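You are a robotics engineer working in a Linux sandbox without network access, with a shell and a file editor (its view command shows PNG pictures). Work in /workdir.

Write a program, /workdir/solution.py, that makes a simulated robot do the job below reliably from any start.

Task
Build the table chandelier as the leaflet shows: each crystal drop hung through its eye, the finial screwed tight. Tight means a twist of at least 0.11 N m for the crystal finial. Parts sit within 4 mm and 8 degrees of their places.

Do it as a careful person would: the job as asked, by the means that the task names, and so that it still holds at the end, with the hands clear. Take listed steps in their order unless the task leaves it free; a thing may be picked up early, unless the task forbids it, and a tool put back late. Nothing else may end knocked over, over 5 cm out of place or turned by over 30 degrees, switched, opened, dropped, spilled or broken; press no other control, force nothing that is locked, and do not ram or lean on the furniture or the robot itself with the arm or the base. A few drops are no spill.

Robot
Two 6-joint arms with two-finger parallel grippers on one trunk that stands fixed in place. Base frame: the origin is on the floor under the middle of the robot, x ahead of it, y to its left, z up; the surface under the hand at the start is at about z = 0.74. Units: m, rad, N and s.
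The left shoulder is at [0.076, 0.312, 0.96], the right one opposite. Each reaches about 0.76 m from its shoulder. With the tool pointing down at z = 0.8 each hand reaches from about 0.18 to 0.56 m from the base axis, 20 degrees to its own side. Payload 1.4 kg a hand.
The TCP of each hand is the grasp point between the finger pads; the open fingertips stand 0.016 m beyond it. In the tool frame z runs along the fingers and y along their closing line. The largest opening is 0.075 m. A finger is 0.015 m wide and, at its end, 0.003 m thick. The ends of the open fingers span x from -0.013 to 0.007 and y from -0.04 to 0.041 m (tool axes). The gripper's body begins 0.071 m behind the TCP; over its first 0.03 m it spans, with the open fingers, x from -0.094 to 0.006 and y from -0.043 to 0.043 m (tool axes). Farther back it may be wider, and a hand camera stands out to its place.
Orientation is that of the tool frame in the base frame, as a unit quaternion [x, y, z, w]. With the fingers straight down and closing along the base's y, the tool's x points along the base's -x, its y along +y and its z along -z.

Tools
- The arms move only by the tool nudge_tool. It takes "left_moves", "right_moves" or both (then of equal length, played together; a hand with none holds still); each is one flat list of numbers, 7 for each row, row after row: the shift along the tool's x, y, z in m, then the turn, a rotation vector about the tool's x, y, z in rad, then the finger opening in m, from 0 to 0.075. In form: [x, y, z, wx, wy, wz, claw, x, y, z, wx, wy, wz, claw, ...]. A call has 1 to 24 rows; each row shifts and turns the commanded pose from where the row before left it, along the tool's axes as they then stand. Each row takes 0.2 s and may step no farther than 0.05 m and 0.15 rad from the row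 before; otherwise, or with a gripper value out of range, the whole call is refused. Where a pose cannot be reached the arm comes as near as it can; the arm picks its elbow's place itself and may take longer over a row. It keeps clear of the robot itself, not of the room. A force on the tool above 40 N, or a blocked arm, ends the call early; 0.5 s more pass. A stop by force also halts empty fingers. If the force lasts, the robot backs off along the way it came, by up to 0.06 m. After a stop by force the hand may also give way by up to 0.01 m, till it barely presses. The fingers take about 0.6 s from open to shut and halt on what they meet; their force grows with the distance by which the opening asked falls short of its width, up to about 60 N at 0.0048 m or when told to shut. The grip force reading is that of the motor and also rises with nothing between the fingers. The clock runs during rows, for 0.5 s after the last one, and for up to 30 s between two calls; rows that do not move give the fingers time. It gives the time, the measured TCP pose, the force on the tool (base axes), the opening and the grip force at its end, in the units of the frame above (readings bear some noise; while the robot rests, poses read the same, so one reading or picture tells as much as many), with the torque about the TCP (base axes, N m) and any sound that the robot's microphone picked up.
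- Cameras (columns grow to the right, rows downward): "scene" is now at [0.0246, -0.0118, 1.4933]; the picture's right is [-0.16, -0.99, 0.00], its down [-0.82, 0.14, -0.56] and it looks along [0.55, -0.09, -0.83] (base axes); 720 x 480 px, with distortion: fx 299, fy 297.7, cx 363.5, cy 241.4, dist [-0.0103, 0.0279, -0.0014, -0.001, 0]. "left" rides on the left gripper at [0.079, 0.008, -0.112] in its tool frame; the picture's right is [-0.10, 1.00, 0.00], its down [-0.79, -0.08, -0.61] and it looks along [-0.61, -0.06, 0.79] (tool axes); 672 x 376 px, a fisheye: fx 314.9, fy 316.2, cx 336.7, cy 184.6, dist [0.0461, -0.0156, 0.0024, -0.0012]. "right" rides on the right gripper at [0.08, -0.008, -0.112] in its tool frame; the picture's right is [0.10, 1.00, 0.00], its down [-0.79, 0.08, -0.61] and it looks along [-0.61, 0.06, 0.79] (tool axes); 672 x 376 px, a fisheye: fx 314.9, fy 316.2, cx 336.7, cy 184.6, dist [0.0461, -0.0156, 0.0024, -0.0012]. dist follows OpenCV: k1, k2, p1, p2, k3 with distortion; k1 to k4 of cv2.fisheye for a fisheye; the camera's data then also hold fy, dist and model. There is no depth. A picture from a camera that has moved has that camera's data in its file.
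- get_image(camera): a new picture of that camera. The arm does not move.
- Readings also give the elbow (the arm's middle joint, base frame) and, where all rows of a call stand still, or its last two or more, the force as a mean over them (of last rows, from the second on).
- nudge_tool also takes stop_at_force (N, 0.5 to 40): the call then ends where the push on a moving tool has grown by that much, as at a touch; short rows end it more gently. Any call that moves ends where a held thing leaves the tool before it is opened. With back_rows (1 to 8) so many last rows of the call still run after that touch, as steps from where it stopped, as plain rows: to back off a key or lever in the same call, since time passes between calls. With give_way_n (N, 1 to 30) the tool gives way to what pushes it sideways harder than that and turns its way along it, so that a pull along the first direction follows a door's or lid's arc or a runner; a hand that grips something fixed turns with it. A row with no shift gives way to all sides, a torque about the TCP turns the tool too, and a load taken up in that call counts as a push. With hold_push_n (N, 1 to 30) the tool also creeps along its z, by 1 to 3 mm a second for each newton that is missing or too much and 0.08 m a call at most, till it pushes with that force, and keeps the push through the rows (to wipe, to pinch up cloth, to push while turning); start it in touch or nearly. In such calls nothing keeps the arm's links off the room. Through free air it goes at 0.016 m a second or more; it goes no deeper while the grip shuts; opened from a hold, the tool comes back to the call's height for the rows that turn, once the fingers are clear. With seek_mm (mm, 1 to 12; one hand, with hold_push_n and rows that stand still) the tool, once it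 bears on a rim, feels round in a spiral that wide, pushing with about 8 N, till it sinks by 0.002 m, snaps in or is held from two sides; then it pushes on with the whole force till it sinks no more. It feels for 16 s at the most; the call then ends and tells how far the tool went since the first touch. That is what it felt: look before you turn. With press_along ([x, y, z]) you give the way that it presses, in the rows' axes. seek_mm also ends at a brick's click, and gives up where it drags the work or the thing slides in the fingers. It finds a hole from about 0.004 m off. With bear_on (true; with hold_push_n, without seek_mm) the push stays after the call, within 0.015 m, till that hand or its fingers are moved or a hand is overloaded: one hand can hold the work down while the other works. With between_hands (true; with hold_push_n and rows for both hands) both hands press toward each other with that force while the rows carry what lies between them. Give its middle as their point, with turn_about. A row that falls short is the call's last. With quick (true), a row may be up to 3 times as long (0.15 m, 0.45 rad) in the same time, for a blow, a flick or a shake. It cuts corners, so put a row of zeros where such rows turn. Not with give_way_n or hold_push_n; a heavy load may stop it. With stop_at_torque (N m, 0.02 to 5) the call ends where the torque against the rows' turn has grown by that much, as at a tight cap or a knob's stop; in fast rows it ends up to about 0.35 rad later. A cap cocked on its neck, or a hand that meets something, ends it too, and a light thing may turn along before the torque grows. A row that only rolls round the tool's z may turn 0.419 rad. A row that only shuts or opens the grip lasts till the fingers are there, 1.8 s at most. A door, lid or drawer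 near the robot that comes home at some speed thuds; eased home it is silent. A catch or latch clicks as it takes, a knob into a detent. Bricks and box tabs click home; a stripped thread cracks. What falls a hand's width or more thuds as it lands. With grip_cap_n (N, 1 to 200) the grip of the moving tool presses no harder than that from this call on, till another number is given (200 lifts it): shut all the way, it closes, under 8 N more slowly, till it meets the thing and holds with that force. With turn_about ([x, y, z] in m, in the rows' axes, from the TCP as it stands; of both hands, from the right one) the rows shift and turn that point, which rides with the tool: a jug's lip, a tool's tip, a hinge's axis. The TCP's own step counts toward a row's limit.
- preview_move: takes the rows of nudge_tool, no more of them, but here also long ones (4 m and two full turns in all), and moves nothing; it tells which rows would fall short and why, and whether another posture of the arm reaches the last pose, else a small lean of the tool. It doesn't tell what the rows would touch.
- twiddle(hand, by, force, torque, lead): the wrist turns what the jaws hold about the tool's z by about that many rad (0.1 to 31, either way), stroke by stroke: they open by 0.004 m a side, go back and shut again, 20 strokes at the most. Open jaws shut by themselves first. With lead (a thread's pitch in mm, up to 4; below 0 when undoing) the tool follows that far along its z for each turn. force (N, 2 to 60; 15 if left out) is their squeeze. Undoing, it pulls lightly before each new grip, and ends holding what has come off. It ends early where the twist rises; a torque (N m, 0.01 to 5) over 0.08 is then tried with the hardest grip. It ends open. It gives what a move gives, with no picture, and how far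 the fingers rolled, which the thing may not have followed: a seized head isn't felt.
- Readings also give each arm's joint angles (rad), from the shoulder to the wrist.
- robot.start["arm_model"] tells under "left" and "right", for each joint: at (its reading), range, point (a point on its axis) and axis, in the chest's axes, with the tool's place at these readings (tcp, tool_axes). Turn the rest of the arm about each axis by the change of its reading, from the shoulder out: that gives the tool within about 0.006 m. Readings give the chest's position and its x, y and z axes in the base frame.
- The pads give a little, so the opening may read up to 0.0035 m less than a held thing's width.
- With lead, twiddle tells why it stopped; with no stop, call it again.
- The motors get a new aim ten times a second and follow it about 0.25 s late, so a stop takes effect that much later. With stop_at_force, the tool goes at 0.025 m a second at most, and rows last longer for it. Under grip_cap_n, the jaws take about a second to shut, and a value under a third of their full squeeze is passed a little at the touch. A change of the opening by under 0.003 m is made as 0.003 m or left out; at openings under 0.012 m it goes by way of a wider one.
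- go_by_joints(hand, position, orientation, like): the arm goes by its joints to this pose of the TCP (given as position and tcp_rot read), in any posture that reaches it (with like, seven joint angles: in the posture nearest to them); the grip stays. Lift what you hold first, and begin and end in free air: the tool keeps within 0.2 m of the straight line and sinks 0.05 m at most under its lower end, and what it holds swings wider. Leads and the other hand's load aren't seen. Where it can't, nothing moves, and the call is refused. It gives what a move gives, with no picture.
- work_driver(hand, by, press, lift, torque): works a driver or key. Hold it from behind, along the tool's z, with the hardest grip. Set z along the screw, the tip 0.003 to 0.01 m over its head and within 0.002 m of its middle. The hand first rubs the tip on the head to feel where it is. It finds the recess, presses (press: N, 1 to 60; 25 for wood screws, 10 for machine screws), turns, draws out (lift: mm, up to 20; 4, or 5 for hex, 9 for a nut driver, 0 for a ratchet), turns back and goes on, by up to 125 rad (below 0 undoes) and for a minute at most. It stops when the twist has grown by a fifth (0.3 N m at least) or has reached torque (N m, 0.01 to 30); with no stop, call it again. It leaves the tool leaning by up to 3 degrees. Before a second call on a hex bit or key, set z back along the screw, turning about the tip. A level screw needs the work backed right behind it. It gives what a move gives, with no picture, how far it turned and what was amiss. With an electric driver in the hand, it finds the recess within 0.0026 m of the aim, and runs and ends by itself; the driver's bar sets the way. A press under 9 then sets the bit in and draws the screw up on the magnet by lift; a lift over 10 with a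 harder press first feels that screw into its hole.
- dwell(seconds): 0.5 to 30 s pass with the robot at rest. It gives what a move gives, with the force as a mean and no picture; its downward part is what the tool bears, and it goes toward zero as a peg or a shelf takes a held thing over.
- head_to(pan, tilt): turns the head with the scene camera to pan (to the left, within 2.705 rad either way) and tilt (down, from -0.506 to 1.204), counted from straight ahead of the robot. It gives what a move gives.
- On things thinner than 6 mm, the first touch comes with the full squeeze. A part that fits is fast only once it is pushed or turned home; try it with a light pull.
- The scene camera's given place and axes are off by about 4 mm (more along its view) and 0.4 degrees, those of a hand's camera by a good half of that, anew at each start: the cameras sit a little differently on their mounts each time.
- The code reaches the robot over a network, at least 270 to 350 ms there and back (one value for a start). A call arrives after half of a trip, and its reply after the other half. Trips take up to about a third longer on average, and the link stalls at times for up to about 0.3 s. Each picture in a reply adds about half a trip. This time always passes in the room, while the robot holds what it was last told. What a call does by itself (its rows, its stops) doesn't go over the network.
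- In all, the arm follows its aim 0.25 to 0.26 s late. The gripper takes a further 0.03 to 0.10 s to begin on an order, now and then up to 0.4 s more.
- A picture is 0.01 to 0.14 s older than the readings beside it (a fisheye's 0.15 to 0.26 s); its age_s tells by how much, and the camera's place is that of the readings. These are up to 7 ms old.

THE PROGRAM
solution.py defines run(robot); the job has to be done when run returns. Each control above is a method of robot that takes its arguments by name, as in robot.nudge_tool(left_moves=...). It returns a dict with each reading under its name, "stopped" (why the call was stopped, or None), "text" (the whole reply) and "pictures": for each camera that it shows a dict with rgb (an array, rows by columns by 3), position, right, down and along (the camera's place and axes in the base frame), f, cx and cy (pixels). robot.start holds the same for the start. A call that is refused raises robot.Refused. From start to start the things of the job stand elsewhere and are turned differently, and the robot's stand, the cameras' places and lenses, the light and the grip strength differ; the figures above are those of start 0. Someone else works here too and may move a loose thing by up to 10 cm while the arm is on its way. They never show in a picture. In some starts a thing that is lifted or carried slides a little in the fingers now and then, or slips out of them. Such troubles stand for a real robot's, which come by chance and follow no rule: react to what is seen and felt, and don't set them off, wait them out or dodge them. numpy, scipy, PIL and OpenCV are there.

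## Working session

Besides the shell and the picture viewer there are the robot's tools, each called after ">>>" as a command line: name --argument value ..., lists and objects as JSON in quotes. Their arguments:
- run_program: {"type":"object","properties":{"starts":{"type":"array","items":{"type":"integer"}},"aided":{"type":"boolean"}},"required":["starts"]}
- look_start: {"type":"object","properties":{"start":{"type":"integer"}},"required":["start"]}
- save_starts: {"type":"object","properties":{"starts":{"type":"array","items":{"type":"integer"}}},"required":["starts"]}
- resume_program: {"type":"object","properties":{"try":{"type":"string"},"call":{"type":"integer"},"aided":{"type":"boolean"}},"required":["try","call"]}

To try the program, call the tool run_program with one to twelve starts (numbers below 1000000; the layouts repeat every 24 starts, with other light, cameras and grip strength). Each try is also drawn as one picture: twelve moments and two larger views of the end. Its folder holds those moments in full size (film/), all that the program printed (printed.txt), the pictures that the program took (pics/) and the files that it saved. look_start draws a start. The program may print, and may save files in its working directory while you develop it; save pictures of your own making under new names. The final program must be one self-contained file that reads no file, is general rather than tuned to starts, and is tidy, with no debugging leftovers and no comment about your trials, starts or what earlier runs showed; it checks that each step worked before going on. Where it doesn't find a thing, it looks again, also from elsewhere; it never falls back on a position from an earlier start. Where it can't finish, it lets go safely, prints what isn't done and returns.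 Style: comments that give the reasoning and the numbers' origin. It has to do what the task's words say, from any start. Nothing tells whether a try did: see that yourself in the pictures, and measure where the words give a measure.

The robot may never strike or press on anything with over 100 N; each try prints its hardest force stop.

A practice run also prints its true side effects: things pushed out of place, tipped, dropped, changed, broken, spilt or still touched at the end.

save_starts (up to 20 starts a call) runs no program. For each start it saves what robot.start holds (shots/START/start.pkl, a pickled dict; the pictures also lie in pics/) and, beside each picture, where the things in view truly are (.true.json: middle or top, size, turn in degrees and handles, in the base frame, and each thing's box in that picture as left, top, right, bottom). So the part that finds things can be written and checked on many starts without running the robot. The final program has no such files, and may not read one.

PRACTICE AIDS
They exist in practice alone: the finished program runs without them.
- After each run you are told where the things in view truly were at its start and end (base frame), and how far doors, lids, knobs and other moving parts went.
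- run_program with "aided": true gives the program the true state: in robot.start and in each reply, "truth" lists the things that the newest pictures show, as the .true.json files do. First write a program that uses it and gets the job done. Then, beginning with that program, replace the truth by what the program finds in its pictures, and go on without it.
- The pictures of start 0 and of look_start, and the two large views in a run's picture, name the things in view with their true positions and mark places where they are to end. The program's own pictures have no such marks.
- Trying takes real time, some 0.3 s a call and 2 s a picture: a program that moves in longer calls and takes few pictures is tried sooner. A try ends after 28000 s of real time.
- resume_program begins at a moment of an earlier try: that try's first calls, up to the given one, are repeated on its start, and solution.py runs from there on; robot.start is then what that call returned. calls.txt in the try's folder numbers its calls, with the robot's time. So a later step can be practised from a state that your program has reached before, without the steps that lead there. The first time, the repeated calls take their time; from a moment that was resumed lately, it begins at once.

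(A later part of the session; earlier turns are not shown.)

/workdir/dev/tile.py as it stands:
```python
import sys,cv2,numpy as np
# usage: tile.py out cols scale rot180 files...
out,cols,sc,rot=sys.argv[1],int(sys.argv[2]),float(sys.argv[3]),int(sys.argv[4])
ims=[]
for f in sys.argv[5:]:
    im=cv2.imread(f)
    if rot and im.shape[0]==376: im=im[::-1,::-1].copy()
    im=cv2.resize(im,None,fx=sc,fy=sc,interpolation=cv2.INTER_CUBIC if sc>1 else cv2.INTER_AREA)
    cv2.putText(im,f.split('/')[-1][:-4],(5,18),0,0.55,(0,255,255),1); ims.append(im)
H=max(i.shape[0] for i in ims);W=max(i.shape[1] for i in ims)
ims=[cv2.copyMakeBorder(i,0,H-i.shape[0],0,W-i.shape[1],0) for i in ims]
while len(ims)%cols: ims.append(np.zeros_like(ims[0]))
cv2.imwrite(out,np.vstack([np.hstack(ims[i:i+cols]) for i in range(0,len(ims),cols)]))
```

```bash
cd /workdir && cat src/30_vision.py src/40_belief.py
```

```text
# ---------------------------------------------------------------------------
# Seeing: a thing's outline is drawn from its parts, looked for in the picture
# over a grid of poses, and then fitted to the picture's edges.
# ---------------------------------------------------------------------------

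# The colour measure that falls across the outline of each stuff, going outward.
# Outlines of other stuffs are sought as any edge of colour or brightness.
ANY, YELLOW, MAGENTA = range(3)
SHOWS_IN = {"gold": YELLOW, "wood": YELLOW, "pink": MAGENTA, "purple": MAGENTA}


def sample(image, pixels):
    """Interpolated values at an (n, m, 2) array of pixels; 0 outside the image."""
    return cv2.remap(image, pixels.astype(np.float32), None, cv2.INTER_LINEAR)


class Picture:
    def __init__(self, data, camera=None):
        self.focal = np.array([data["f"], data["fy"]])
        self.centre = np.array([data["cx"], data["cy"]])
        self.dist, self.fisheye = data["dist"], data["model"] == "fisheye"
        self.camera = camera if camera is not None else pose(
            data["position"], Rotation.from_matrix(np.c_[data["right"], data["down"], data["along"]]).as_matrix())
        self.rgb = data["rgb"].astype(np.float32)
        red, green, blue = cv2.split(self.rgb)
        # Colour measures are taken relative to the brightness, so that shade and
        # gleam change them little; the 70 keeps dark places from counting too much.
        light = ((red + green + blue) / 3 + 70) * 0.75
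        self.measures = {ANY: 0.6 * np.log(self.rgb + 25),
                         YELLOW: ((red + green) / 2 - blue) / light,
                         MAGENTA: 1.5 * ((red + blue) / 2 - green) / light}
        self.clear = np.zeros(red.shape, np.uint8)      # 1 where the gripper hides nothing
        self.clear[4:-4, 4:-4] = 1
        self.fields = {}

    @property
    def eye(self):
        return self.camera[:3, 3]

    def project(self, points):
        x, y, z = np.moveaxis((points - self.eye) @ self.camera[:3, :3], -1, 0)
        k = self.dist
        if self.fisheye:
            r = np.hypot(x, y) + 1e-9
            a = np.arctan2(r, z)
            s = a * a
            gain = a * (1 + s * (k[0] + s * (k[1] + s * (k[2] + s * k[3])))) / r
            x, y = x * gain, y * gain
        else:
            x, y = np.clip([x, y] / np.maximum(z, 1e-3), -2, 2)
            s = x * x + y * y
            gain = 1 + s * (k[0] + s * (k[1] + s * k[4]))
            x, y = (x * gain + 2 * k[2] * x * y + k[3] * (s + 2 * x * x),
                    y * gain + 2 * k[3] * x * y + k[2] * (s + 2 * y * y))
        return np.stack([x, y], -1) * self.focal + self.centre

    def across(self, points, outward):
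        """Pixels of outline points, the outward direction there, and pixels per metre along it."""
        pixels = self.project(points)
        step = (self.project(points + 1e-4 * outward) - pixels) / 1e-4
        return pixels, unit(step), norm(step)

    def look_up(self, image, pixels):
        column, row = np.moveaxis(np.rint(pixels).astype(np.intp), -1, 0)
        return image[np.clip(row, 0, image.shape[0] - 1), np.clip(column, 0, image.shape[1] - 1)]

    def hide(self, parts, T, margin=3):
        cover = np.zeros_like(self.clear)
        for part in parts:
            paint(cover, [self.project(silhouette(part, T, self)[0])], 1)
        self.clear[cv2.dilate(cover, np.ones((2 * margin + 1,) * 2, np.uint8)) > 0] = 0

    def field(self, measure, blur):
        """The edges' directions as complex numbers of size up to 1, so that a faint
        edge counts nearly as much as a strong one. Edges that may go either way
        have their angle doubled: clutter then adds up to nothing for them too."""
        if (measure, blur) not in self.fields:
            smooth = cv2.GaussianBlur(self.measures[measure], (0, 0), max(0.7, 0.6 * blur))
            slope = -(cv2.Sobel(smooth, -1, 1, 0) + 1j * cv2.Sobel(smooth, -1, 0, 1)) / 8
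            if measure == ANY:
                field = (slope ** 2).sum(2) / ((np.abs(slope) ** 2).sum(2) + (0.02 / blur) ** 2)
            else:
                field = slope / np.hypot(np.abs(slope), 0.08 / blur)
            field = field * self.clear
            self.fields[measure, blur] = cv2.GaussianBlur(field.real, (0, 0), 0.4 * blur) \
                + 1j * cv2.GaussianBlur(field.imag, (0, 0), 0.4 * blur)
        return self.fields[measure, blur]


def paint(image, loops, value):
    cv2.fillPoly(image, [np.rint(8 * loop).astype(np.int32) for loop in loops if len(loop)], value, shift=3)


def silhouette(part, T, picture, spacing=3.0):
    """Points round a part's outline, `spacing` pixels apart, and the outward directions."""
    points = carry(T @ part.at, part.points) - picture.eye
    middle = points.mean(0)
    flat = points @ turn_between(Z, middle)
    hull = cv2.convexHull((flat[:, :2] / np.maximum(flat[:, 2:], 1e-3)).astype(np.float32), returnPoints=False).ravel()
    loop = points[np.r_[hull, hull[0]]]
    along = np.r_[0, np.cumsum(norm(np.diff(unit(loop), axis=0)))]
    count = max(8, int(along[-1] * picture.focal[0] / spacing))
    where = np.interp((np.arange(count) + 0.5) * along[-1] / count, along, np.arange(len(loop)))
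    first = np.minimum(where.astype(int), len(hull) - 1)
    side = loop[first + 1] - loop[first]
    points = loop[first] + (where - first)[:, None] * side
    outward = unit(np.cross(points, side))
    return points + picture.eye, outward * -np.sign(outward @ middle)[:, None]


def opening_outline(part, T, picture, spacing=3.0):
    """The same for what is seen through a ring: the near half of its hole's upper
    edge and the far half of its lower edge, as far as neither hides the other."""
    T = T @ part.at
    eye, height = carry(inverse(T), picture.eye), 2 * part.half[2] - 0.7 * MM      # the hole is chamfered
    overlap = height * norm(eye[:2]) / max(eye[2], 1e-6) / (2 * part.hole)
    if overlap > 0.7:
        return np.empty((0, 3)), np.empty((0, 3))
    count = max(3, int(2 * np.arccos(overlap) * part.hole * picture.focal[0] / norm(eye) / spacing))
    arc = radial(np.arctan2(eye[1], eye[0]) + np.arccos(overlap) * np.linspace(-1, 1, count + 2)[1:-1])
    points = np.vstack([part.hole * arc + height * Z, -part.hole * arc])
    inward = unit(np.cross(points - eye, np.cross(Z, points)))
    inward *= -np.sign(np.sum(inward[:, :2] * points[:, :2], 1))[:, None]
    return carry(T, points), inward @ T[:3, :3].T


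class Outline:
    """The stretches of a thing's outline that should show in a picture, in the
    thing's frame. All parts, with those of `others` (pairs of parts and pose),
    are painted from far to near; a stretch counts where nothing covers it and
    what lies behind it is of another stuff."""

    def __init__(self, picture, parts, T, others=(), spacing=3.0):
        drawn = [(part, T, True) for part in parts]
        drawn += [(part, where, False) for more, where in others for part in more]
        # Along a ray, what is nearer the camera's height is nearer the camera.
        ways = np.array([carry(where @ part.at, part.middle) for part, where, _ in drawn]) - picture.eye
        drawn = [drawn[k] for k in np.argsort(-np.abs(ways[:, 2]) - 0.1 * norm(ways))]
        layers, stuffs, found = np.zeros(picture.clear.shape, np.int16), [""], []
        for part, where, own in drawn:
            loops = [silhouette(part, where, picture, spacing)]
            if part.hole:
                loops.append(opening_outline(part, where, picture, spacing))
            if part.stuff != "glass" or own and part.trust:
                paint(layers, [picture.project(points) for points, _ in loops], len(stuffs))
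            if own and part.trust:
                found += [np.c_[points, outward, np.tile([len(stuffs), SHOWS_IN.get(part.stuff, ANY), part.trust],
                                                         (len(points), 1))] for points, outward in loops]
            stuffs.append(part.stuff)
        found, stuffs = np.vstack(found), np.array(stuffs)
        layer = found[:, 6].astype(int)
        pixels, normals, _ = picture.across(found[:, :3], found[:, 3:6])
        inside, outside = (picture.look_up(layers, pixels + step * normals) for step in (-1.5, 2.0))
        found = found[(inside <= layer) & (outside <= layer) & ((stuffs[outside] != stuffs[layer]) | (outside == layer))]
        self.points, self.outward = carry(inverse(T), found[:, :3]), found[:, 3:6] @ T[:3, :3]
        self.measure, self.trust = found[:, 7].astype(int), found[:, 8]

    def at(self, T):
        return carry(T, self.points), self.outward @ T[:3, :3].T

    def scores(self, picture, T, shifts, blur, most=120):
        """How well the picture's edges bear the outline out (1: fully) for each shift."""
        points, outward = self.at(T)
        chosen = np.unique(np.linspace(0, len(points) - 1, min(most, len(points))).astype(int))
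        total = np.zeros(len(shifts))
        for measure in np.unique(self.measure[chosen]):
            some = chosen[self.measure[chosen] == measure]
            pixels, normals, _ = picture.across(points[some] + shifts[:, None], outward[some])
            direction = (normals[..., 0] - 1j * normals[..., 1]) ** (2 if measure == ANY else 1)
            total += (picture.look_up(picture.field(measure, blur), pixels) * direction).real.sum(1)
        return total / max(len(chosen), 1)

    def edges(self, picture, T, reach):
        """For each point: how many pixels outward the best edge within `reach` lies, its
        strength, how the point's pixel goes with a change of pose, and whether it's in view."""
        points, outward = self.at(T)
        pixels, normals, scale = picture.across(points, outward)
        steps = np.arange(-reach - 1.5, reach + 1.6, 0.5)
        lines = pixels[:, None] + steps[:, None] * normals[:, None]
        falls = np.zeros((len(points), len(steps) - 4))
        for measure in np.unique(self.measure):
            values = sample(picture.measures[measure], lines[self.measure == measure])
            fall = values[:, :-4] - values[:, 4:]
            falls[self.measure == measure] = norm(fall) if measure == ANY else fall
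        steps = steps[3:-3]
        before, here, after = falls[:, :-2], falls[:, 1:-1], falls[:, 2:]
        peaks = np.where((here >= before) & (here > after), here, 0)
        best = np.arange(len(points)), np.argmax(peaks * np.exp(-0.4 * (steps / reach) ** 2), 1)
        fine = 0.25 * (before - after)[best] / np.minimum((before - 2 * here + after)[best], -1e-6)
        offsets = steps[best[1]] + np.clip(fine, -0.25, 0.25)
        in_view = picture.look_up(picture.clear, pixels) > 0
        slopes = scale[:, None] * np.c_[outward, np.cross(points - T[:3, 3], outward)]
        return offsets, np.maximum(peaks[best], 0), slopes, in_view


class Fit:
    """The pose that best agrees with the picture's edges and with what was known
    before (`expected`, with covariance `doubt`), begun from `start`.
    `share` is the part of the outline in view that has an edge within a pixel."""

    def __init__(self, picture, parts, expected, doubt, start=None, others=(), reaches=(4, 2.5, 1.5, 1.5)):
        self.pose, self.doubt = expected if start is None else start, doubt
        self.share = self.count = 0
        # A seventh unknown: blur makes all of an outline look up to half a pixel fatter or thinner.
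        known = np.zeros((7, 7))
        known[:6, :6], known[6, 6] = np.linalg.inv(doubt), 1 / 0.4 ** 2
        for round_, reach in enumerate(reaches):
            if round_ < 2:
                self.outline = Outline(picture, parts, self.pose, others)
            if len(self.outline.points) < 6:
                return
            offsets, strength, slopes, in_view = self.outline.edges(picture, self.pose, reach)
            slopes = np.c_[slopes, np.ones(len(slopes))]
            sure = in_view * self.outline.trust * np.clip(strength / 0.15, 0, 1) ** 2
            # An edge is good to a third of a pixel; neighbours err alike, so that all
            # together count as no more than some thirty independent ones.
            sure = sure / 0.33 ** 2 / max(3, sure.sum() / 30)
            off = np.r_[change_between(expected, self.pose), 0]
            change = np.zeros(7)
            for width in np.geomspace(reach, 0.35 * reach, 4):
                weights = sure / (1 + ((offsets - slopes @ change) / width) ** 2) ** 2
                normal = known + slopes.T @ (weights[:, None] * slopes)
                change = np.linalg.solve(normal, slopes.T @ (weights * offsets) - known @ off)
            self.pose, self.doubt = changed(self.pose, change[:6]), np.linalg.inv(normal)[:6, :6]
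        agreed = in_view & (strength > 0.05) & (np.abs(offsets - slopes @ change) < 1)
        self.count, self.share = agreed.sum(), agreed.sum() / max(in_view.sum(), 1)


def grid(reach, step):
    """Level shifts, `step` apart, within `reach` (one number, or one for x and one for y)."""
    xs, ys = (step * np.arange(-int(r / step), int(r / step) + 1) for r in np.broadcast_to(reach, 2))
    return np.stack(np.meshgrid(xs, ys, [0.0]), -1).reshape(-1, 3)


def search(picture, parts, poses, shifts, step, keep=1, apart=0.02):
    """The best of all `poses` moved by all `shifts` (which lie `step` apart), as a list
    of up to `keep` pairs of score and pose, no two nearer than `apart`."""
    blur = max(1.0, round(1.4 * step * picture.focal[0] / norm(poses[0][:3, 3] - picture.eye)) / 2)
    scores = np.array([Outline(picture, parts, T).scores(picture, T, shifts, blur) for T in poses])
    which, scores, best = scores.argmax(0), scores.max(0), []
    while len(best) < keep and scores.max() > 0:
        k = scores.argmax()
        best.append((scores[k], shifted(poses[which[k]], shifts[k])))
        scores[norm(shifts - shifts[k]) < apart] = 0
    return best


def locate(picture, parts, expected, doubt, others=()):
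    """Fit a thing that is known roughly. Where the doubt spans more pixels than
    a fit pulls in, it is first searched for across the view, at several
    distances and turns, and the best three finds are fitted."""
    way = expected[:3, 3] - picture.eye
    axes = turn_between(Z, way)
    sideways, upways, depth = np.sqrt(np.diag(axes.T @ doubt[:3, :3] @ axes))
    step = 2.5 * norm(way) / picture.focal[0]
    size = max(norm(carry(part.at, part.middle)[:2]) for part in parts)
    swing = np.sqrt(doubt[5, 5]) * size
    if max(sideways, upways, swing) < step / 2:
        return Fit(picture, parts, expected, doubt, others=others)
    depths = grid([min(1.5 * depth, 0.03), 0], 0.05 * norm(way))[:, 0]
    yaws = grid([2.5 * swing, 0], 1.5 * step)[:, 0] / max(size, step)
    shifts = grid(np.minimum(3.5 * np.array([sideways, upways]), 0.06), step) @ axes.T
    finds = [find for d in depths for yaw in yaws for find in
             search(picture, parts, [changed(expected, np.r_[d * unit(way), yaw * Z])], shifts, step)]
    finds = sorted(finds, key=lambda find: -find[0])[:3] or [(0, expected)]
    return max((Fit(picture, parts, expected, doubt, start, others, (6, 4, 2.5, 1.5, 1.5)) for _, start in finds),
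               key=lambda fit: fit.count * fit.share)


def spread(shift, turn_):
    """A covariance from the standard deviations of a shift (mm) and a turn (degrees)."""
    return np.diag(np.r_[np.broadcast_to(shift, 3) * MM, np.broadcast_to(turn_, 3) * DEG] ** 2)


# ---------------------------------------------------------------------------
# Knowing where things are. The arms' readings are off by millimetres and
# degrees, so one Kalman filter estimates each arm's errors together with the
# things' poses, and every picture improves both.
# ---------------------------------------------------------------------------

class Belief:
    def __init__(self):
        self.values, self.doubt = np.zeros(0), np.zeros((0, 0))

    def add(self, deviations, values=0.0):
        """New unknowns with these standard deviations; returns their indices."""
        known, count = len(self.values), len(deviations)
        self.values = np.r_[self.values, np.broadcast_to(values, count)]
        self.doubt = np.pad(self.doubt, (0, count))
        self.doubt[known:, known:] = np.diag(np.square(deviations))
        return np.arange(known, known + count)

    def fade(self, indices, kept, doubt):
        """Keep only a share of these unknowns, and add new doubt about them."""
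        self.values[indices] *= kept
        self.doubt[indices] *= kept
        self.doubt[:, indices] *= kept
        self.doubt[np.ix_(indices, indices)] += doubt


class ArmModel:
    """Where an arm's tool and camera truly are at given readings. A joint's true
    angle is its reading, plus an offset, plus sag under the arm's weight, less
    its backlash in the direction it last went, plus a remainder that is only
    valid near the present posture."""

    DRIFT = 0.0015      # rad: the size of that remainder
    STEP = 0.0006       # rad: readings come in steps of 0.1 degrees

    def __init__(self, name, start, belief):
        self.name, self.belief = name, belief
        self.linkage = Linkage(start["arm_model"][name], np.array(start["chest position"]))
        self.side = 1 if name == "left" else -1
        # The camera's nominal place and axes on the gripper, from the robot's description.
        self.nominal_mount = pose(mm(79.5, 7.9 * self.side, -112), Rotation.from_euler(
            "ZYZ", [180 + 5.6 * self.side, 37.73, -90], degrees=True).as_matrix())
        self.offset = belief.add([0.02, 0.02, 0.02, 0.05, 0.04, 0.05])
        self.sag = belief.add([1e-5, 0.0015, 0.002, 0.008, 0.01, 1e-5], [0, 0.0008, 0.0008, 0.004, 0, 0])
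        self.backlash = belief.add(np.full(6, 0.0008), [0.0017, 0.0015, 0.0005, 0.0007, 0.001, 0.0011])
        self.remainder = belief.add(np.full(6, self.DRIFT))
        self.mount_error = belief.add(np.r_[mm(2, 2, 3), np.full(3, 0.25 * DEG)])
        self.base_error = belief.add(np.r_[mm(12, 6, 6), 0.005, 0.007, 1e-5])
        self.q = self.linkage.angles(start[name + "_joint angles"])
        self.last_way = np.zeros(6)     # -1 to 1: where each joint stands within its backlash

    def moved_to(self, q):
        self.last_way = self.way_after(self.last_way, q - self.q)
        kept = np.exp(-norm(q - self.q) / 0.6)
        self.belief.fade(self.remainder, kept, (1 - kept ** 2) * self.DRIFT ** 2 * np.eye(6))
        self.q = q

    @staticmethod
    def way_after(way, step):
        return np.clip(way + step / 0.003, -1, 1)

    def errors(self, q, way):
        v = self.belief.values
        return v[self.offset] + v[self.sag] * self.linkage.weight_torques(q) - v[self.backlash] * way + v[self.remainder]

    def solve(self, T):
        """True joint angles for a true tool pose, and the room that the readings then have."""
        q, room = self.linkage.solve(inverse(self.stand) @ T)
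        read = q - self.belief.values[self.offset]
        return q, min(room, (read - self.linkage.limits[:, 0]).min(), (self.linkage.limits[:, 1] - read).min())

    def frames(self):
        T, points, axes = self.linkage.forward(self.q + self.errors(self.q, self.last_way))
        stand = self.stand
        return stand @ T, carry(stand, points), axes @ stand[:3, :3].T

    @property
    def stand(self):
        """How the whole arm stands off its nominal place."""
        return changed(pose(self.linkage.base), self.belief.values[self.base_error]) @ pose(-self.linkage.base)

    @property
    def tool(self):
        return self.frames()[0]

    @property
    def mount(self):
        error = self.belief.values[self.mount_error]
        return self.nominal_mount @ pose(error[:3], turn(error[3:]))

    @property
    def camera(self):
        return self.tool @ self.mount

    def slopes(self, place, of_arm=True):
        """How a frame at `place` that rides on the camera changes with each unknown."""
        T, points, axes = self.frames()
        camera = T @ self.mount
        slopes, R = np.zeros((6, len(self.belief.values))), camera[:3, :3]
        slopes[:, self.mount_error] = np.block([[R, np.cross(R.T, place - camera[:3, 3]).T], [0 * R, R]])
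        if of_arm:
            joints = np.c_[np.cross(axes, place - points), axes].T
            slopes[:, self.offset] = slopes[:, self.remainder] = joints
            slopes[:, self.sag] = joints * self.linkage.weight_torques(self.q)
            slopes[:, self.backlash] = -joints * self.last_way
            slopes[:, self.base_error] = np.eye(6)
            slopes[:3, self.base_error[3:]] = np.cross(np.eye(3), place - points[0]).T
        return slopes


class Thing:
    """A rigid thing whose pose is among the belief's unknowns."""

    def __init__(self, name, parts, belief):
        self.name, self.parts, self.belief = name, parts, belief
        self.error = belief.add(np.ones(6))
        self.guess = None

    def put(self, T, doubt):
        self.guess = T
        self.belief.fade(self.error, 0.0, doubt)

    @property
    def pose(self):
        return changed(self.guess, self.belief.values[self.error])

    @property
    def place(self):
        return self.pose[:3, 3]


class Sighting:
    """What the belief expects of a thing in an arm's picture, and the way to
    take in what was found there."""

    def __init__(self, arm, thing):
        self.arm, self.thing = arm, thing
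        self.expected = self.seen_pose()
        slopes = -arm.slopes(self.expected[:3, 3], of_arm=thing is not None)
        if thing is not None:
            slopes[:, thing.error] = np.eye(6)
        self.shared = arm.belief.doubt @ slopes.T
        self.explained = slopes @ self.shared
        joints = slopes[:, arm.offset]
        self.doubt = self.explained + arm.STEP ** 2 * joints @ joints.T + spread(0.1, 0.03)

    def seen_pose(self):
        """With no thing, the sighting is of the arm's own fingers."""
        return self.arm.tool if self.thing is None else self.thing.pose

    def take_in(self, fit):
        belief, weight = self.arm.belief, np.linalg.inv(self.doubt)
        gain = self.shared @ weight
        aim = changed(self.expected, self.explained @ weight @ change_between(self.expected, fit.pose))
        aim = inverse(self.arm.camera) @ aim
        for _ in range(3):      # the first corrections are too large for one linear step
            belief.values += gain @ change_between(self.seen_pose(), self.arm.camera @ aim)
        belief.doubt -= gain @ (self.doubt - fit.doubt) @ gain.T
        belief.doubt = (belief.doubt + belief.doubt.T) / 2
```

```bash
cd /workdir && cat dev/lib.py dev/k1.py dev/dims.py dev/k5.py; cat dev/exlib.py | head -150; cat dev/e4.py
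```

```text
import glob,pickle,sys,time,json,os
for f in sorted(glob.glob('/workdir/src/[0-8]*.py')): exec(compile(open(f).read(),f,'exec'))
np.set_printoptions(linewidth=200,suppress=True,precision=2)
def load(run):
    L=pickle.load(open(f'/workdir/runs/{run}/log.pkl','rb')); out=[]; last=None; truth=None; hist=[]
    for name,k,r in L:
        if 'left_position' in r: last=r; hist.append(r)
        if name=='get_image':
            c=k['camera']
            if c=='scene' and truth is None: truth=r.get('truth')
            out.append(dict(cam=c,p=r['pictures'][c],r=last,truth=r.get('truth'),hist=hist)); hist=[]
    return L[0][2],out,truth
def draw(pic,items,box=None,scale=3,label='',gamma=0.7):
    """items: (outline, pose, colour)"""
    im=(255*(pic.rgb/255)**gamma).astype(np.uint8)[...,::-1]
    pts=[pic.project(o.at(T)[0]) if hasattr(o,'at') else pic.project(carry(T,o)) for o,T,c in items]
    H,W=im.shape[:2]
    if box is None:
        a=np.vstack(pts); a=a[(a[:,0]>0)&(a[:,0]<W)&(a[:,1]>0)&(a[:,1]<H)]
        box=(0,0,W,H) if not len(a) else (max(0,int(a[:,0].min())-15),max(0,int(a[:,1].min())-15),min(W,int(a[:,0].max())+15),min(H,int(a[:,1].max())+15))
    x0,y0,x1,y1=box
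    if scale>20: scale=scale/max(x1-x0,y1-y0)
    im=cv2.resize(np.ascontiguousarray(im[y0:y1,x0:x1]),None,fx=scale,fy=scale,interpolation=cv2.INTER_CUBIC)
    for p,(o,T,c) in zip(pts,items):
        ok=pic.look_up(pic.clear,p)
        for (u,v),k in zip((p-[x0,y0]+0.5)*scale-0.5,ok):
            cv2.circle(im,(int(u*8),int(v*8)),8,c if k else (128,128,128),-1,cv2.LINE_AA,3)
    if pic.fisheye: im=im[::-1,::-1].copy()
    cv2.putText(im,label,(4,16),0,0.5,(0,255,255),1)
    return im
def sheet(ims,cols,out='/workdir/view/a.png'):
    H=max(i.shape[0] for i in ims);W=max(i.shape[1] for i in ims)
    ims=[cv2.copyMakeBorder(i,0,H-i.shape[0],0,W-i.shape[1],0) for i in ims]
    while len(ims)%cols: ims.append(np.zeros_like(ims[0]))
    cv2.imwrite(out,np.vstack([np.hstack(ims[i:i+cols]) for i in range(0,len(ims),cols)]))
exec(open('/workdir/dev/lib.py').read())
MEAS=[]
def things_from_truth(truth,B):
    T={}
    for t in truth: T.setdefault(t['name'],[]).append(np.array(t['centre']))
    m={k:np.mean(v,0) for k,v in T.items()}
    ls,ss=m['large star'],m['small star']; yaw=np.arctan2(*(ls-ss)[[1,0]])+np.arctan2(18,130)-np.pi/4
    W={}
    def add(n,parts,p,z,yaw,sy=2):
        W[n]=Thing(n,parts,B); W[n].put(standing(np.r_[p[:2],z],yaw),spread((1,1,0.3),(0.05,0.05,sy)))
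    add('large',star_parts(np.vstack([EYES['pink'],EYES['clear']])),ls,MAT_TOP,yaw)
    add('small',star_parts(EYES['purple']),ss,MAT_TOP,yaw)
    d=m['clear crystal drop']-m['purple crystal drop']
    add('rack',rack_parts()+[p for c in RACK_ROWS for k in range(4) for p in drop_parts(c,rack_place(c,k))],m['pink crystal drop'],TABLE,np.arctan2(d[1],d[0]))
    add('foot',foot_parts(),m['chandelier foot'],TABLE,np.radians([t['yaw'] for t in truth if 'foot' in t['name']][0]))
    return W
def replay(run,show=(),verbose=True,names=None,nmax=36):
    st,V,truth=load(run); B=Belief(); A={h:ArmModel(h,st,B) for h in ('left','right')}; W=things_from_truth(truth,B)
    ims=[];cnt={'left':0,'right':0};inn={'left':[],'right':[]};rec=[]
    for v in V:
        for r in v['hist']:
            for h,a in A.items(): a.moved_to(a.linkage.angles(r[h+'_joint angles']))
        h=v['cam']
        if h=='scene' or cnt[h]>=nmax: continue
        a=A[h]; pic=Picture(v['p'],a.camera); gp=gripper_parts(v['r'][h+'_gripper_width'],a.side); items=[]
        if cnt[h]<2:
            s=Sighting(a,None); f=locate(pic,gp,s.expected,s.doubt)
            if f.share>0.6: s.take_in(f)
            pic=Picture(v['p'],a.camera)
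        pic.hide(gp,a.tool)
        for n in (names or {'right':('large','small'),'left':('rack',)})[h]:
            t0=time.time(); pic.camera=a.camera
            s=Sighting(a,W[n]); start=None; sd=np.sqrt(np.diag(s.doubt)); sc=0
            f=locate(pic,W[n].parts,s.expected,s.doubt)
            d=change_between(s.expected,f.pose)
            if verbose: print(h,cnt[h],n,'sd',sd[:3]*1e3,'d',d[:3]*1e3,d[3:]/DEG,'post',np.sqrt(np.diag(f.doubt))[:3]*1e3,'sc %.2f share %.2f n %d t %.2f'%(sc,f.share,f.count,time.time()-t0))
            if f.share>0.6 and f.count>30:
                rec.append((h,n,pic,inverse(pic.camera)@f.pose,cnt[h])); f0=Fit(pic,W[n].parts,f.pose,spread(10,3),reaches=(2,1.5,1.5)); MEAS.append((run,h,n,a.q.copy(),a.last_way.copy(),inverse(pic.camera)@f0.pose,f0.doubt,W[n].guess,a.linkage,a.nominal_mount,a.side))
                if (h,cnt[h]) in show: ims.append(draw(pic,[(f.outline,f.pose,(0,255,0))],scale=620,label=f'{h}{cnt[h]} {f.share:.2f}'))
                s.take_in(f)
                if cnt[h]>=8: inn[h].append(d)
        cnt[h]+=1
    if ims: sheet(ims,3)
    for h,a in A.items():
        if not inn[h]: continue
        print(run,h,len(inn[h]),'innov',np.sqrt(np.mean(np.square(inn[h]),0))*[1e3,1e3,1e3,57.3,57.3,57.3])
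        x=B.values*1e3; print('   off',x[a.offset],'sag',x[a.sag][1:5],'back',x[a.backlash],'\n   mount',x[a.mount_error],'base',x[a.base_error])
    return B,A,W,rec
if __name__=='__main__':
    pass
    for r in ('008_start6','008_start9','008_start14'): replay(r,verbose=False)
exec(open('/workdir/dev/k1.py').read().split("if __name__")[0])
def dims(views,params,verbose=True):
    """views: (pic, parts, pose, doubt); params: name -> f(points,outward)->metres outward per metre"""
    names=list(params); n=len(names); H=np.zeros((n,n)); b=np.zeros(n); res=[]
    for pic,parts,T,doubt in views:
        f=Fit(pic,parts,T,doubt)
        if f.share<0.5: continue
        o=f.outline; off,st,sl,iv=o.edges(pic,f.pose,2.5); scale=norm(sl[:,:3])
        A=np.array([params[k](o.points,o.outward)*scale for k in names]).T
        w=iv*np.clip(st/0.15,0,1)**2/(1+(off/1.0)**2)**2/0.33**2; res+=list(off[iv&(st>0.05)])
        N=sl.T@(w[:,None]*sl)+np.linalg.inv(doubt)*5; C=sl.T@(w[:,None]*A); Ni=np.linalg.inv(N)
        H+=A.T@(w[:,None]*A)-C.T@Ni@C; b+=A.T@(w*off)-C.T@Ni@(sl.T@(w*off))
    H+=np.eye(n)/0.003**2; x=np.linalg.solve(H,b)
    if verbose: print('mad %.3f'%np.median(np.abs(res)),{k:'%.2f±%.2f'%(v*1e3,s*1e3) for k,v,s in zip(names,x,np.sqrt(np.diag(np.linalg.inv(H))))})
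    return dict(zip(names,x))
def star_params(eyes):
    def near(P): 
        k=norm(P[:,None,:2]-eyes[None,:,:2]).argmin(1); d=P-eyes[k]; d[:,2]=0; return eyes[k],d
    hub=lambda P:norm(P[:,:2])<0.02
    flat=lambda v:unit(v*[1,1,0])
    dot=lambda a,b:np.sum(a*b,1)
    out={}
    for r in np.unique(np.round(norm(eyes),4)):
        if r<0.07: out['r%d'%(r*1e3)]=lambda P,N,r=r:~hub(P)*(abs(norm(near(P)[0])-r)<1e-3)*dot(flat(near(P)[0]),N)
    outer=lambda P:~hub(P)&(norm(near(P)[1])>0.008); inner=lambda P:~hub(P)&(norm(near(P)[1])<0.008)
    out['ro']=lambda P,N:outer(P)*dot(flat(near(P)[1]),N); out['ri']=lambda P,N:inner(P)*dot(flat(near(P)[1]),N)
    top=lambda P:P[:,2]>(EYE_TOP)-0.001
    out['ot']=lambda P,N:outer(P)*top(P)*N[:,2]; out['it']=lambda P,N:inner(P)*top(P)*N[:,2]; out['ib']=lambda P,N:inner(P)*~top(P)*N[:,2]
    out['hubr']=lambda P,N:hub(P)*dot(flat(P),N); out['hubt']=lambda P,N:hub(P)*(P[:,2]>0.01)*N[:,2]; out['hubb']=lambda P,N:hub(P)*(P[:,2]<0.01)*N[:,2]
    return out
def rack_params():
    C=np.array([rack_place(c,k) for c in RACK_ROWS for k in range(4)]); idx=lambda P:norm(P[:,None]-C).argmin(1); out={}
    for i,c in enumerate(RACK_ROWS):
        out['r'+c]=lambda P,N,i=i:(idx(P)//4==i)*1.0
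        if i!=1: out['z'+c]=lambda P,N,i=i:(idx(P)//4==i)*N[:,2]
    out['xclear']=lambda P,N:(idx(P)//4==2)*N[:,0]
    out['pitchy']=lambda P,N:C[idx(P),1]/0.044*N[:,1]
    return out
if __name__=='__main__':
  for run in ('008_start6','008_start9','008_start14'):
    B,A,W,rec=replay(run,verbose=False)
    for n,par in (('large',star_params(np.vstack([EYES['pink'],EYES['clear']]))),('small',star_params(EYES['purple'])),('rack',rack_params())):
        print(n,end=' '); dims([(pic,W[n].parts,pic.camera@rel,spread(2,0.3)) for h,m,pic,rel,c in rec if m==n],par)
exec(open('/workdir/dev/dims.py').read().split("if __name__=='__main__':\n  for run")[0])
import io,contextlib
ims=[]
for run in ('008_start6','008_start9','008_start14'):
    with contextlib.redirect_stdout(io.StringIO()): B,A,W,rec=replay(run,verbose=False,names={'right':('large','small'),'left':()})
    st,V,truth=load(run); a=A['right']; views=[]
    for v in V[-8:-4]:
        for r in v['hist']: a.moved_to(a.linkage.angles(r['right_joint angles']))
        pic=Picture(v['p'],a.camera); pic.hide(gripper_parts(0.075,-1),a.tool)
        s=Sighting(a,W['foot']); f=locate(pic,W['foot'].parts,s.expected,s.doubt); print(f.share,f.count,change_between(s.expected,f.pose)*1e3)
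        if run!='008_start14': ims.append(draw(pic,[(f.outline,f.pose,(0,255,0))],scale=480))
        views.append((pic,W['foot'].parts,f.pose,s.doubt))
        if f.share>0.5: s.take_in(f)
sheet(ims,4)
LOG=[]
def pose_of(r,h): return np.array(r[h+'_position'],float),Rot.from_quat(r[h+'_tcp_rot']).as_matrix()
class Ex:
    def __init__(s,robot):
        s.robot=robot; s.r=robot.start
        s.cmd={h:pose_of(s.r,h) for h in ('left','right')}
        s.w={h:0.075 for h in s.cmd}
        LOG.append(('start',None,robot.start))
    def call(s,name,**k):
        t=time.time()
        r=getattr(s.robot,name)(**k); LOG.append((name,k,r))
        if 'left_position' in r: s.r=r
        return r
    def rows(s,h,p,R,step=0.04,rstep=0.13,n=1):
        p0,R0=s.cmd[h]
        rv=Rot.from_matrix(R0.T@R).as_rotvec()
        n=max(n,int(np.ceil(max(np.linalg.norm(p-p0)/step,np.linalg.norm(rv)/rstep))))
        out=[];Rc=R0
        for i in range(n):
            out.append(list(Rc.T@(p-p0)/n)+list(rv/n)+[s.w[h]])
            Rc=Rc@Rot.from_rotvec(rv/n).as_matrix()
        s.cmd[h]=(np.array(p,float),R)
        return out
    def go(s,h,p,R,w=None,step=0.04,rstep=0.13,n=1,quiet=False,**k):
        if w is not None: s.w[h]=w
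        rows=s.rows(h,np.array(p,float),R,step,rstep,n)
        for i in range(0,len(rows),24):
            r=s.call('nudge_tool',**{h+'_moves':[float(x) for row in rows[i:i+24] for x in row]},**k)
        pm,Rm=pose_of(r,h)
        if not quiet: print(h,'t',r['t'],'cmd',np.round(p,4),'err mm',np.round((pm-p)*1e3,1),'deg',np.round(Rot.from_matrix(Rm@R.T).as_rotvec(degrees=True),2),'F',r[h+'_wrist_force'],'w',r[h+'_gripper_width'],r[h+'_gripper_force'],r['stopped'],list(r.get('pictures',{})))
        return r
    def pic(s,c):
        return s.call('get_image',camera=c)['pictures'][c]
def dump(): pickle.dump(LOG,open('log.pkl','wb'))
def run(robot):
    import sys
    sys.stdout=open('out.txt','w')
    e=Ex(robot)
    rng=np.random.default_rng(1)
    arms={h:Arm(robot.start['arm_model'][h],np.array(robot.start['chest position'])) for h in ('left','right')}
    SH={'left':np.array([0.06,0.3,0]),'right':np.array([0.06,-0.3,0])}
    def az(h,p): d=np.array(p)-SH[h]; return np.degrees(np.arctan2(d[1],d[0]))
    def lp(h,target,dist,pitch,dyaw=0,up=0,roll=0):
        R=tool_R(az(h,target)+dyaw,pitch,roll)
        al=R@unit([-0.61+up,0,0.79]); cam=np.array(target)-dist*al
        return cam-R@np.array([0.079,0,-0.112]),R
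    def look(h,*a,**k):
        p,R=lp(h,*a,**k); e.go(h,p,R); e.call('dwell',seconds=0.8); e.pic(h)
    G=np.array([[0,0.04,0.016],[0,-0.04,0.016],[0.1,0,-0.1],[-0.094,0.045,-0.07],[-0.094,-0.045,-0.07],[0,0.045,-0.07],[0,-0.045,-0.07],[-0.044,0,-0.2]])
    try:
        e.go('right',[0.22,-0.55,1.0],tool_R(-45,0))
        e.go('left',[0.22,0.53,1.0],tool_R(45,0))
        e.call('head_to',pan=-0.1,tilt=0.95)
        r=e.call('get_image',camera='scene')
        T={}
        for t in r['truth']: T.setdefault(t['name'],[]).append(t['centre'])
        T={k:np.mean(v,0) for k,v in T.items()}
        ls,ss,foot,rack,sp=T['large star'],T['small star'],T['chandelier foot'],T['pink crystal drop'],T['crystal spacer']
        for h,tg,zmin in (('right',(ls+ss)/2,0.835),('left',rack,0.875)):
            a=arms[h]; n=0; q=a.at
            e.go(h,[0.33,SH[h][1],0.97],tool_R(0,10))
            while n<36:
                p,R=lp(h,tg+rng.normal(0,0.01,3)*[1,1,0],rng.uniform(0.22,0.36),rng.uniform(-20,45),rng.uniform(-95,95),rng.uniform(0.15,0.4),rng.uniform(-15,15))
                qq,err=a.ik(p,R,q)
                if err>1e-4 or (qq<a.range[:,0]+0.08).any() or (qq>a.range[:,1]-0.08).any(): continue
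                p0,R0=e.cmd[h]; rv=Rot.from_matrix(R0.T@R).as_rotvec(); ok=np.linalg.norm(rv)<1.3
                for s in np.linspace(0,1,8):
                    W=G@(R0@Rot.from_rotvec(rv*s).as_matrix()).T+p0+(p-p0)*s
                    if W[:,2].min()<zmin or W[:,0].max()>0.66 or np.hypot(*(W-foot)[:,:2].T).min()<0.1: ok=False
                if not ok: continue
                e.go(h,p,R); e.call('dwell',seconds=1.0); e.pic(h); n+=1; q=qq
            e.go(h,[0.3,SH[h][1]*1.4,0.98],tool_R(0,10))
        print('closeups')
        for w in (0.05,0.03,0.018,0.008,0.0):
            e.w={'left':w,'right':w}
            e.go('right',*e.cmd['right'],n=5); e.pic('right')
            e.go('left',*e.cmd['left'],n=5); e.pic('left')
        e.w={'left':0.075,'right':0.075}
        e.go('right',[0.33,-0.09,1.0],tool_R(0,0))
        e.go('left',[0.33,0.07,1.05],tool_R(-90,40)); e.call('dwell',seconds=0.8); e.pic('left')
        e.go('right',[0.33,-0.09,1.0],tool_R(-60,0)); e.pic('left')
        e.go('right',[0.33,-0.09,1.0],tool_R(-90,0)); e.pic('left')
        e.go('right',[0.33,-0.09,1.0],tool_R(0,0),w=0.018); e.pic('left')
        e.go('right',[0.33,-0.09,1.0],tool_R(70,0),w=0.018); e.pic('left')
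        e.go('left',[0.25,0.45,1.0],tool_R(0,0))
        e.go('right',[0.33,-0.2,1.0],tool_R(0,10),w=0.075)
        top=foot*[1,1,0]+[0,0,0.92]
        look('right',top,0.17,30,up=0); look('right',top,0.12,50,up=0); look('right',top-[0,0,0.05],0.13,55,up=0)
        look('right',top-[0,0,0.05],0.22,55,up=0)
        e.go('right',[0.33,-0.2,1.0],tool_R(0,10),w=0.075)
        look('right',ss,0.17,0,up=0); look('right',ss,0.18,30,up=0); look('right',ss,0.16,-15,up=0.1)
        e.go('right',[0.38,-0.3,0.9],tool_R(0,10),w=0.075)
        look('right',sp,0.16,25,up=0,dyaw=10)
    finally: dump(); sys.stdout.flush(); sys.stdout=sys.__stdout__
```

View /workdir/start0/pics/000_scene.png

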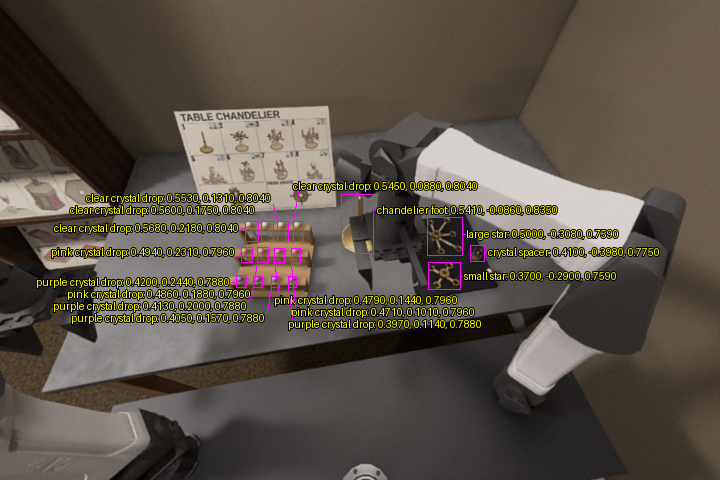

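```bash
cd /workdir && ls runs/004_start2 runs/004_start2/pics runs/008_start6 runs/008_start6/pics | head -150; ls view; cat shots/0/pics/000_scene.true.json | head -60
```

```text
runs/004_start2:
calls.txt
film
film.png
log.pkl
pics
printed.txt
solution.py

runs/004_start2/pics:
000_left.json
000_left.png
000_right.json
000_right.png
000_scene.json
000_scene.png
002_scene.json
002_scene.png
004_left.json
004_left.png
006_left.json
006_left.png
009_left.json
009_left.png
011_left.json
011_left.png
014_left.json
014_left.png
016_left.json
016_left.png
018_left.json
018_left.png
021_left.json
021_left.png
023_left.json
023_left.png
025_left.json
025_left.png
029_right.json
029_right.png
032_right.json
032_right.png
034_right.json
034_right.png
038_right.json
038_right.png
040_right.json
040_right.png

runs/008_start6:
calls.txt
film
film.png
log.pkl
out.txt
pics
printed.txt
solution.py

runs/008_start6/pics:
000_left.json
000_left.png
000_right.json
000_right.png
000_scene.json
000_scene.png
005_scene.json
005_scene.png
010_right.json
010_right.png
014_right.json
014_right.png
017_right.json
017_right.png
021_right.json
021_right.png
025_right.json
025_right.png
029_right.json
029_right.png
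033_right.json
033_right.png
036_right.json
036_right.png
040_right.json
040_right.png
044_right.json
044_right.png
048_right.json
048_right.png
052_right.json
052_right.png
055_right.json
055_right.png
059_right.json
059_right.png
063_right.json
063_right.png
067_right.json
067_right.png
071_right.json
071_right.png
074_right.json
074_right.png
078_right.json
078_right.png
082_right.json
082_right.png
086_right.json
086_right.png
089_right.json
089_right.png
093_right.json
093_right.png
097_right.json
097_right.png
100_right.json
100_right.png
104_right.json
104_right.png
107_right.json
107_right.png
111_right.json
111_right.png
115_right.json
115_right.png
118_right.json
118_right.png
122_right.json
122_right.png
125_right.json
125_right.png
129_right.json
129_right.png
132_right.json
132_right.png
136_right.json
136_right.png
139_right.json
139_right.png
145_left.json
145_left.png
148_left.json
148_left.png
152_left.json
152_left.png
155_left.json
155_left.png
159_left.json
159_left.png
a.png
b.png
m0.png
m1.png
{"time_s": 0.0, "things": [{"name": "chandelier foot", "centre": [0.541, -0.086, 0.835], "size": [0.12, 0.12, 0.191], "yaw": -37.0, "tilt": 0, "foot_top_z": [0.74, 0.931], "box": [341, 194, 373, 253]}, {"name": "large star", "centre": [0.5, -0.308, 0.759], "size": [0.172, 0.172, 0.018], "yaw": -45.0, "tilt": 0, "foot_top_z": [0.75, 0.768], "box": [427, 217, 462, 255]}, {"name": "crystal spacer", "centre": [0.41, -0.398, 0.775], "size": [0.029, 0.029, 0.05], "yaw": -90.0, "tilt": 0, "foot_top_z": [0.75, 0.8], "box": [470, 245, 484, 261]}, {"name": "small star", "centre": [0.37, -0.29, 0.759], "size": [0.096, 0.096, 0.018], "yaw": -45.0, "tilt": 0, "foot_top_z": [0.75, 0.768], "box": [428, 262, 460, 289]}, {"name": "clear crystal drop", "centre": [0.568, 0.218,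 0.804], "size": [0.018, 0.018, 0.088], "yaw": -100.0, "tilt": 0, "foot_top_z": [0.76, 0.847], "box": [245, 221, 258, 241]}, {"name": "clear crystal drop", "centre": [0.56, 0.175, 0.804], "size": [0.018, 0.018, 0.088], "yaw": -100.0, "tilt": 0, "foot_top_z": [0.76, 0.847], "box": [261, 221, 273, 241]}, {"name": "clear crystal drop", "centre": [0.553, 0.131, 0.804], "size": [0.018, 0.018, 0.088], "yaw": -100.0, "tilt": 0, "foot_top_z": [0.76, 0.847], "box": [277, 221, 288, 241]}, {"name": "clear crystal drop", "centre": [0.545, 0.088, 0.804], "size": [0.018, 0.018, 0.088], "yaw": -100.0, "tilt": 0, "foot_top_z": [0.76, 0.847], "box": [293, 221, 303, 241]}, {"name": "pink crystal drop", "centre": [0.494, 0.231, 0.796], "size": [0.018, 0.018, 0.072], "yaw": -100.0, "tilt": 0, "foot_top_z": [0.76, 0.831], "box": [241, 247, 252, 262]}, {"name": "pink crystal drop", "centre": [0.486, 0.188, 0.796], "size": [0.018, 0.018, 0.072], "yaw": -100.0, "tilt": 0, "foot_top_z": [0.76, 0.831], "box": [257, 247, 268, 262]}, {"name": "pink crystal drop", "centre": [0.479, 0.144, 0.796], "size": [0.018, 0.018, 0.072], "yaw": -100.0, "tilt": 0, "foot_top_z": [0.76, 0.831], "box": [274, 248, 284, 262]}, {"name": "pink crystal drop", "centre": [0.471, 0.101, 0.796], "size": [0.018, 0.018, 0.072], "yaw": -100.0, "tilt": 0, "foot_top_z": [0.76, 0.831], "box": [291, 248, 300, 263]}, {"name": "purple crystal drop", "centre": [0.42, 0.244, 0.788], "size": [0.018, 0.018, 0.055], "yaw": -100.0, "tilt": 0, "foot_top_z": [0.76, 0.815], "box": [236, 275, 246, 287]}, {"name": "purple crystal drop", "centre": [0.413, 0.2, 0.788], "size": [0.018, 0.018, 0.055], "yaw": -100.0, "tilt": 0, "foot_top_z": [0.76, 0.815], "box": [253, 276, 262, 287]}, {"name": "purple crystal drop", "centre": [0.405, 0.157, 0.788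], "size": [0.018, 0.018, 0.055], "yaw": -100.0, "tilt": 0, "foot_top_z": [0.76, 0.815], "box": [271, 276, 279, 287]}, {"name": "purple crystal drop", "centre": [0.397, 0.114, 0.788], "size": [0.018, 0.018, 0.055], "yaw": -100.0, "tilt": 0, "foot_top_z": [0.76, 0.815], "box": [288, 276, 296, 287]}]}
```

```bash
cd /workdir && python dev/tile.py view/a.png 3 1.0 1 runs/004_start2/pics/0{04,06,09,11,14,16,18,21,23,25}_left.png runs/004_start2/pics/0{29,32,34,38,40}_right.png
```

```text
(no output)
```

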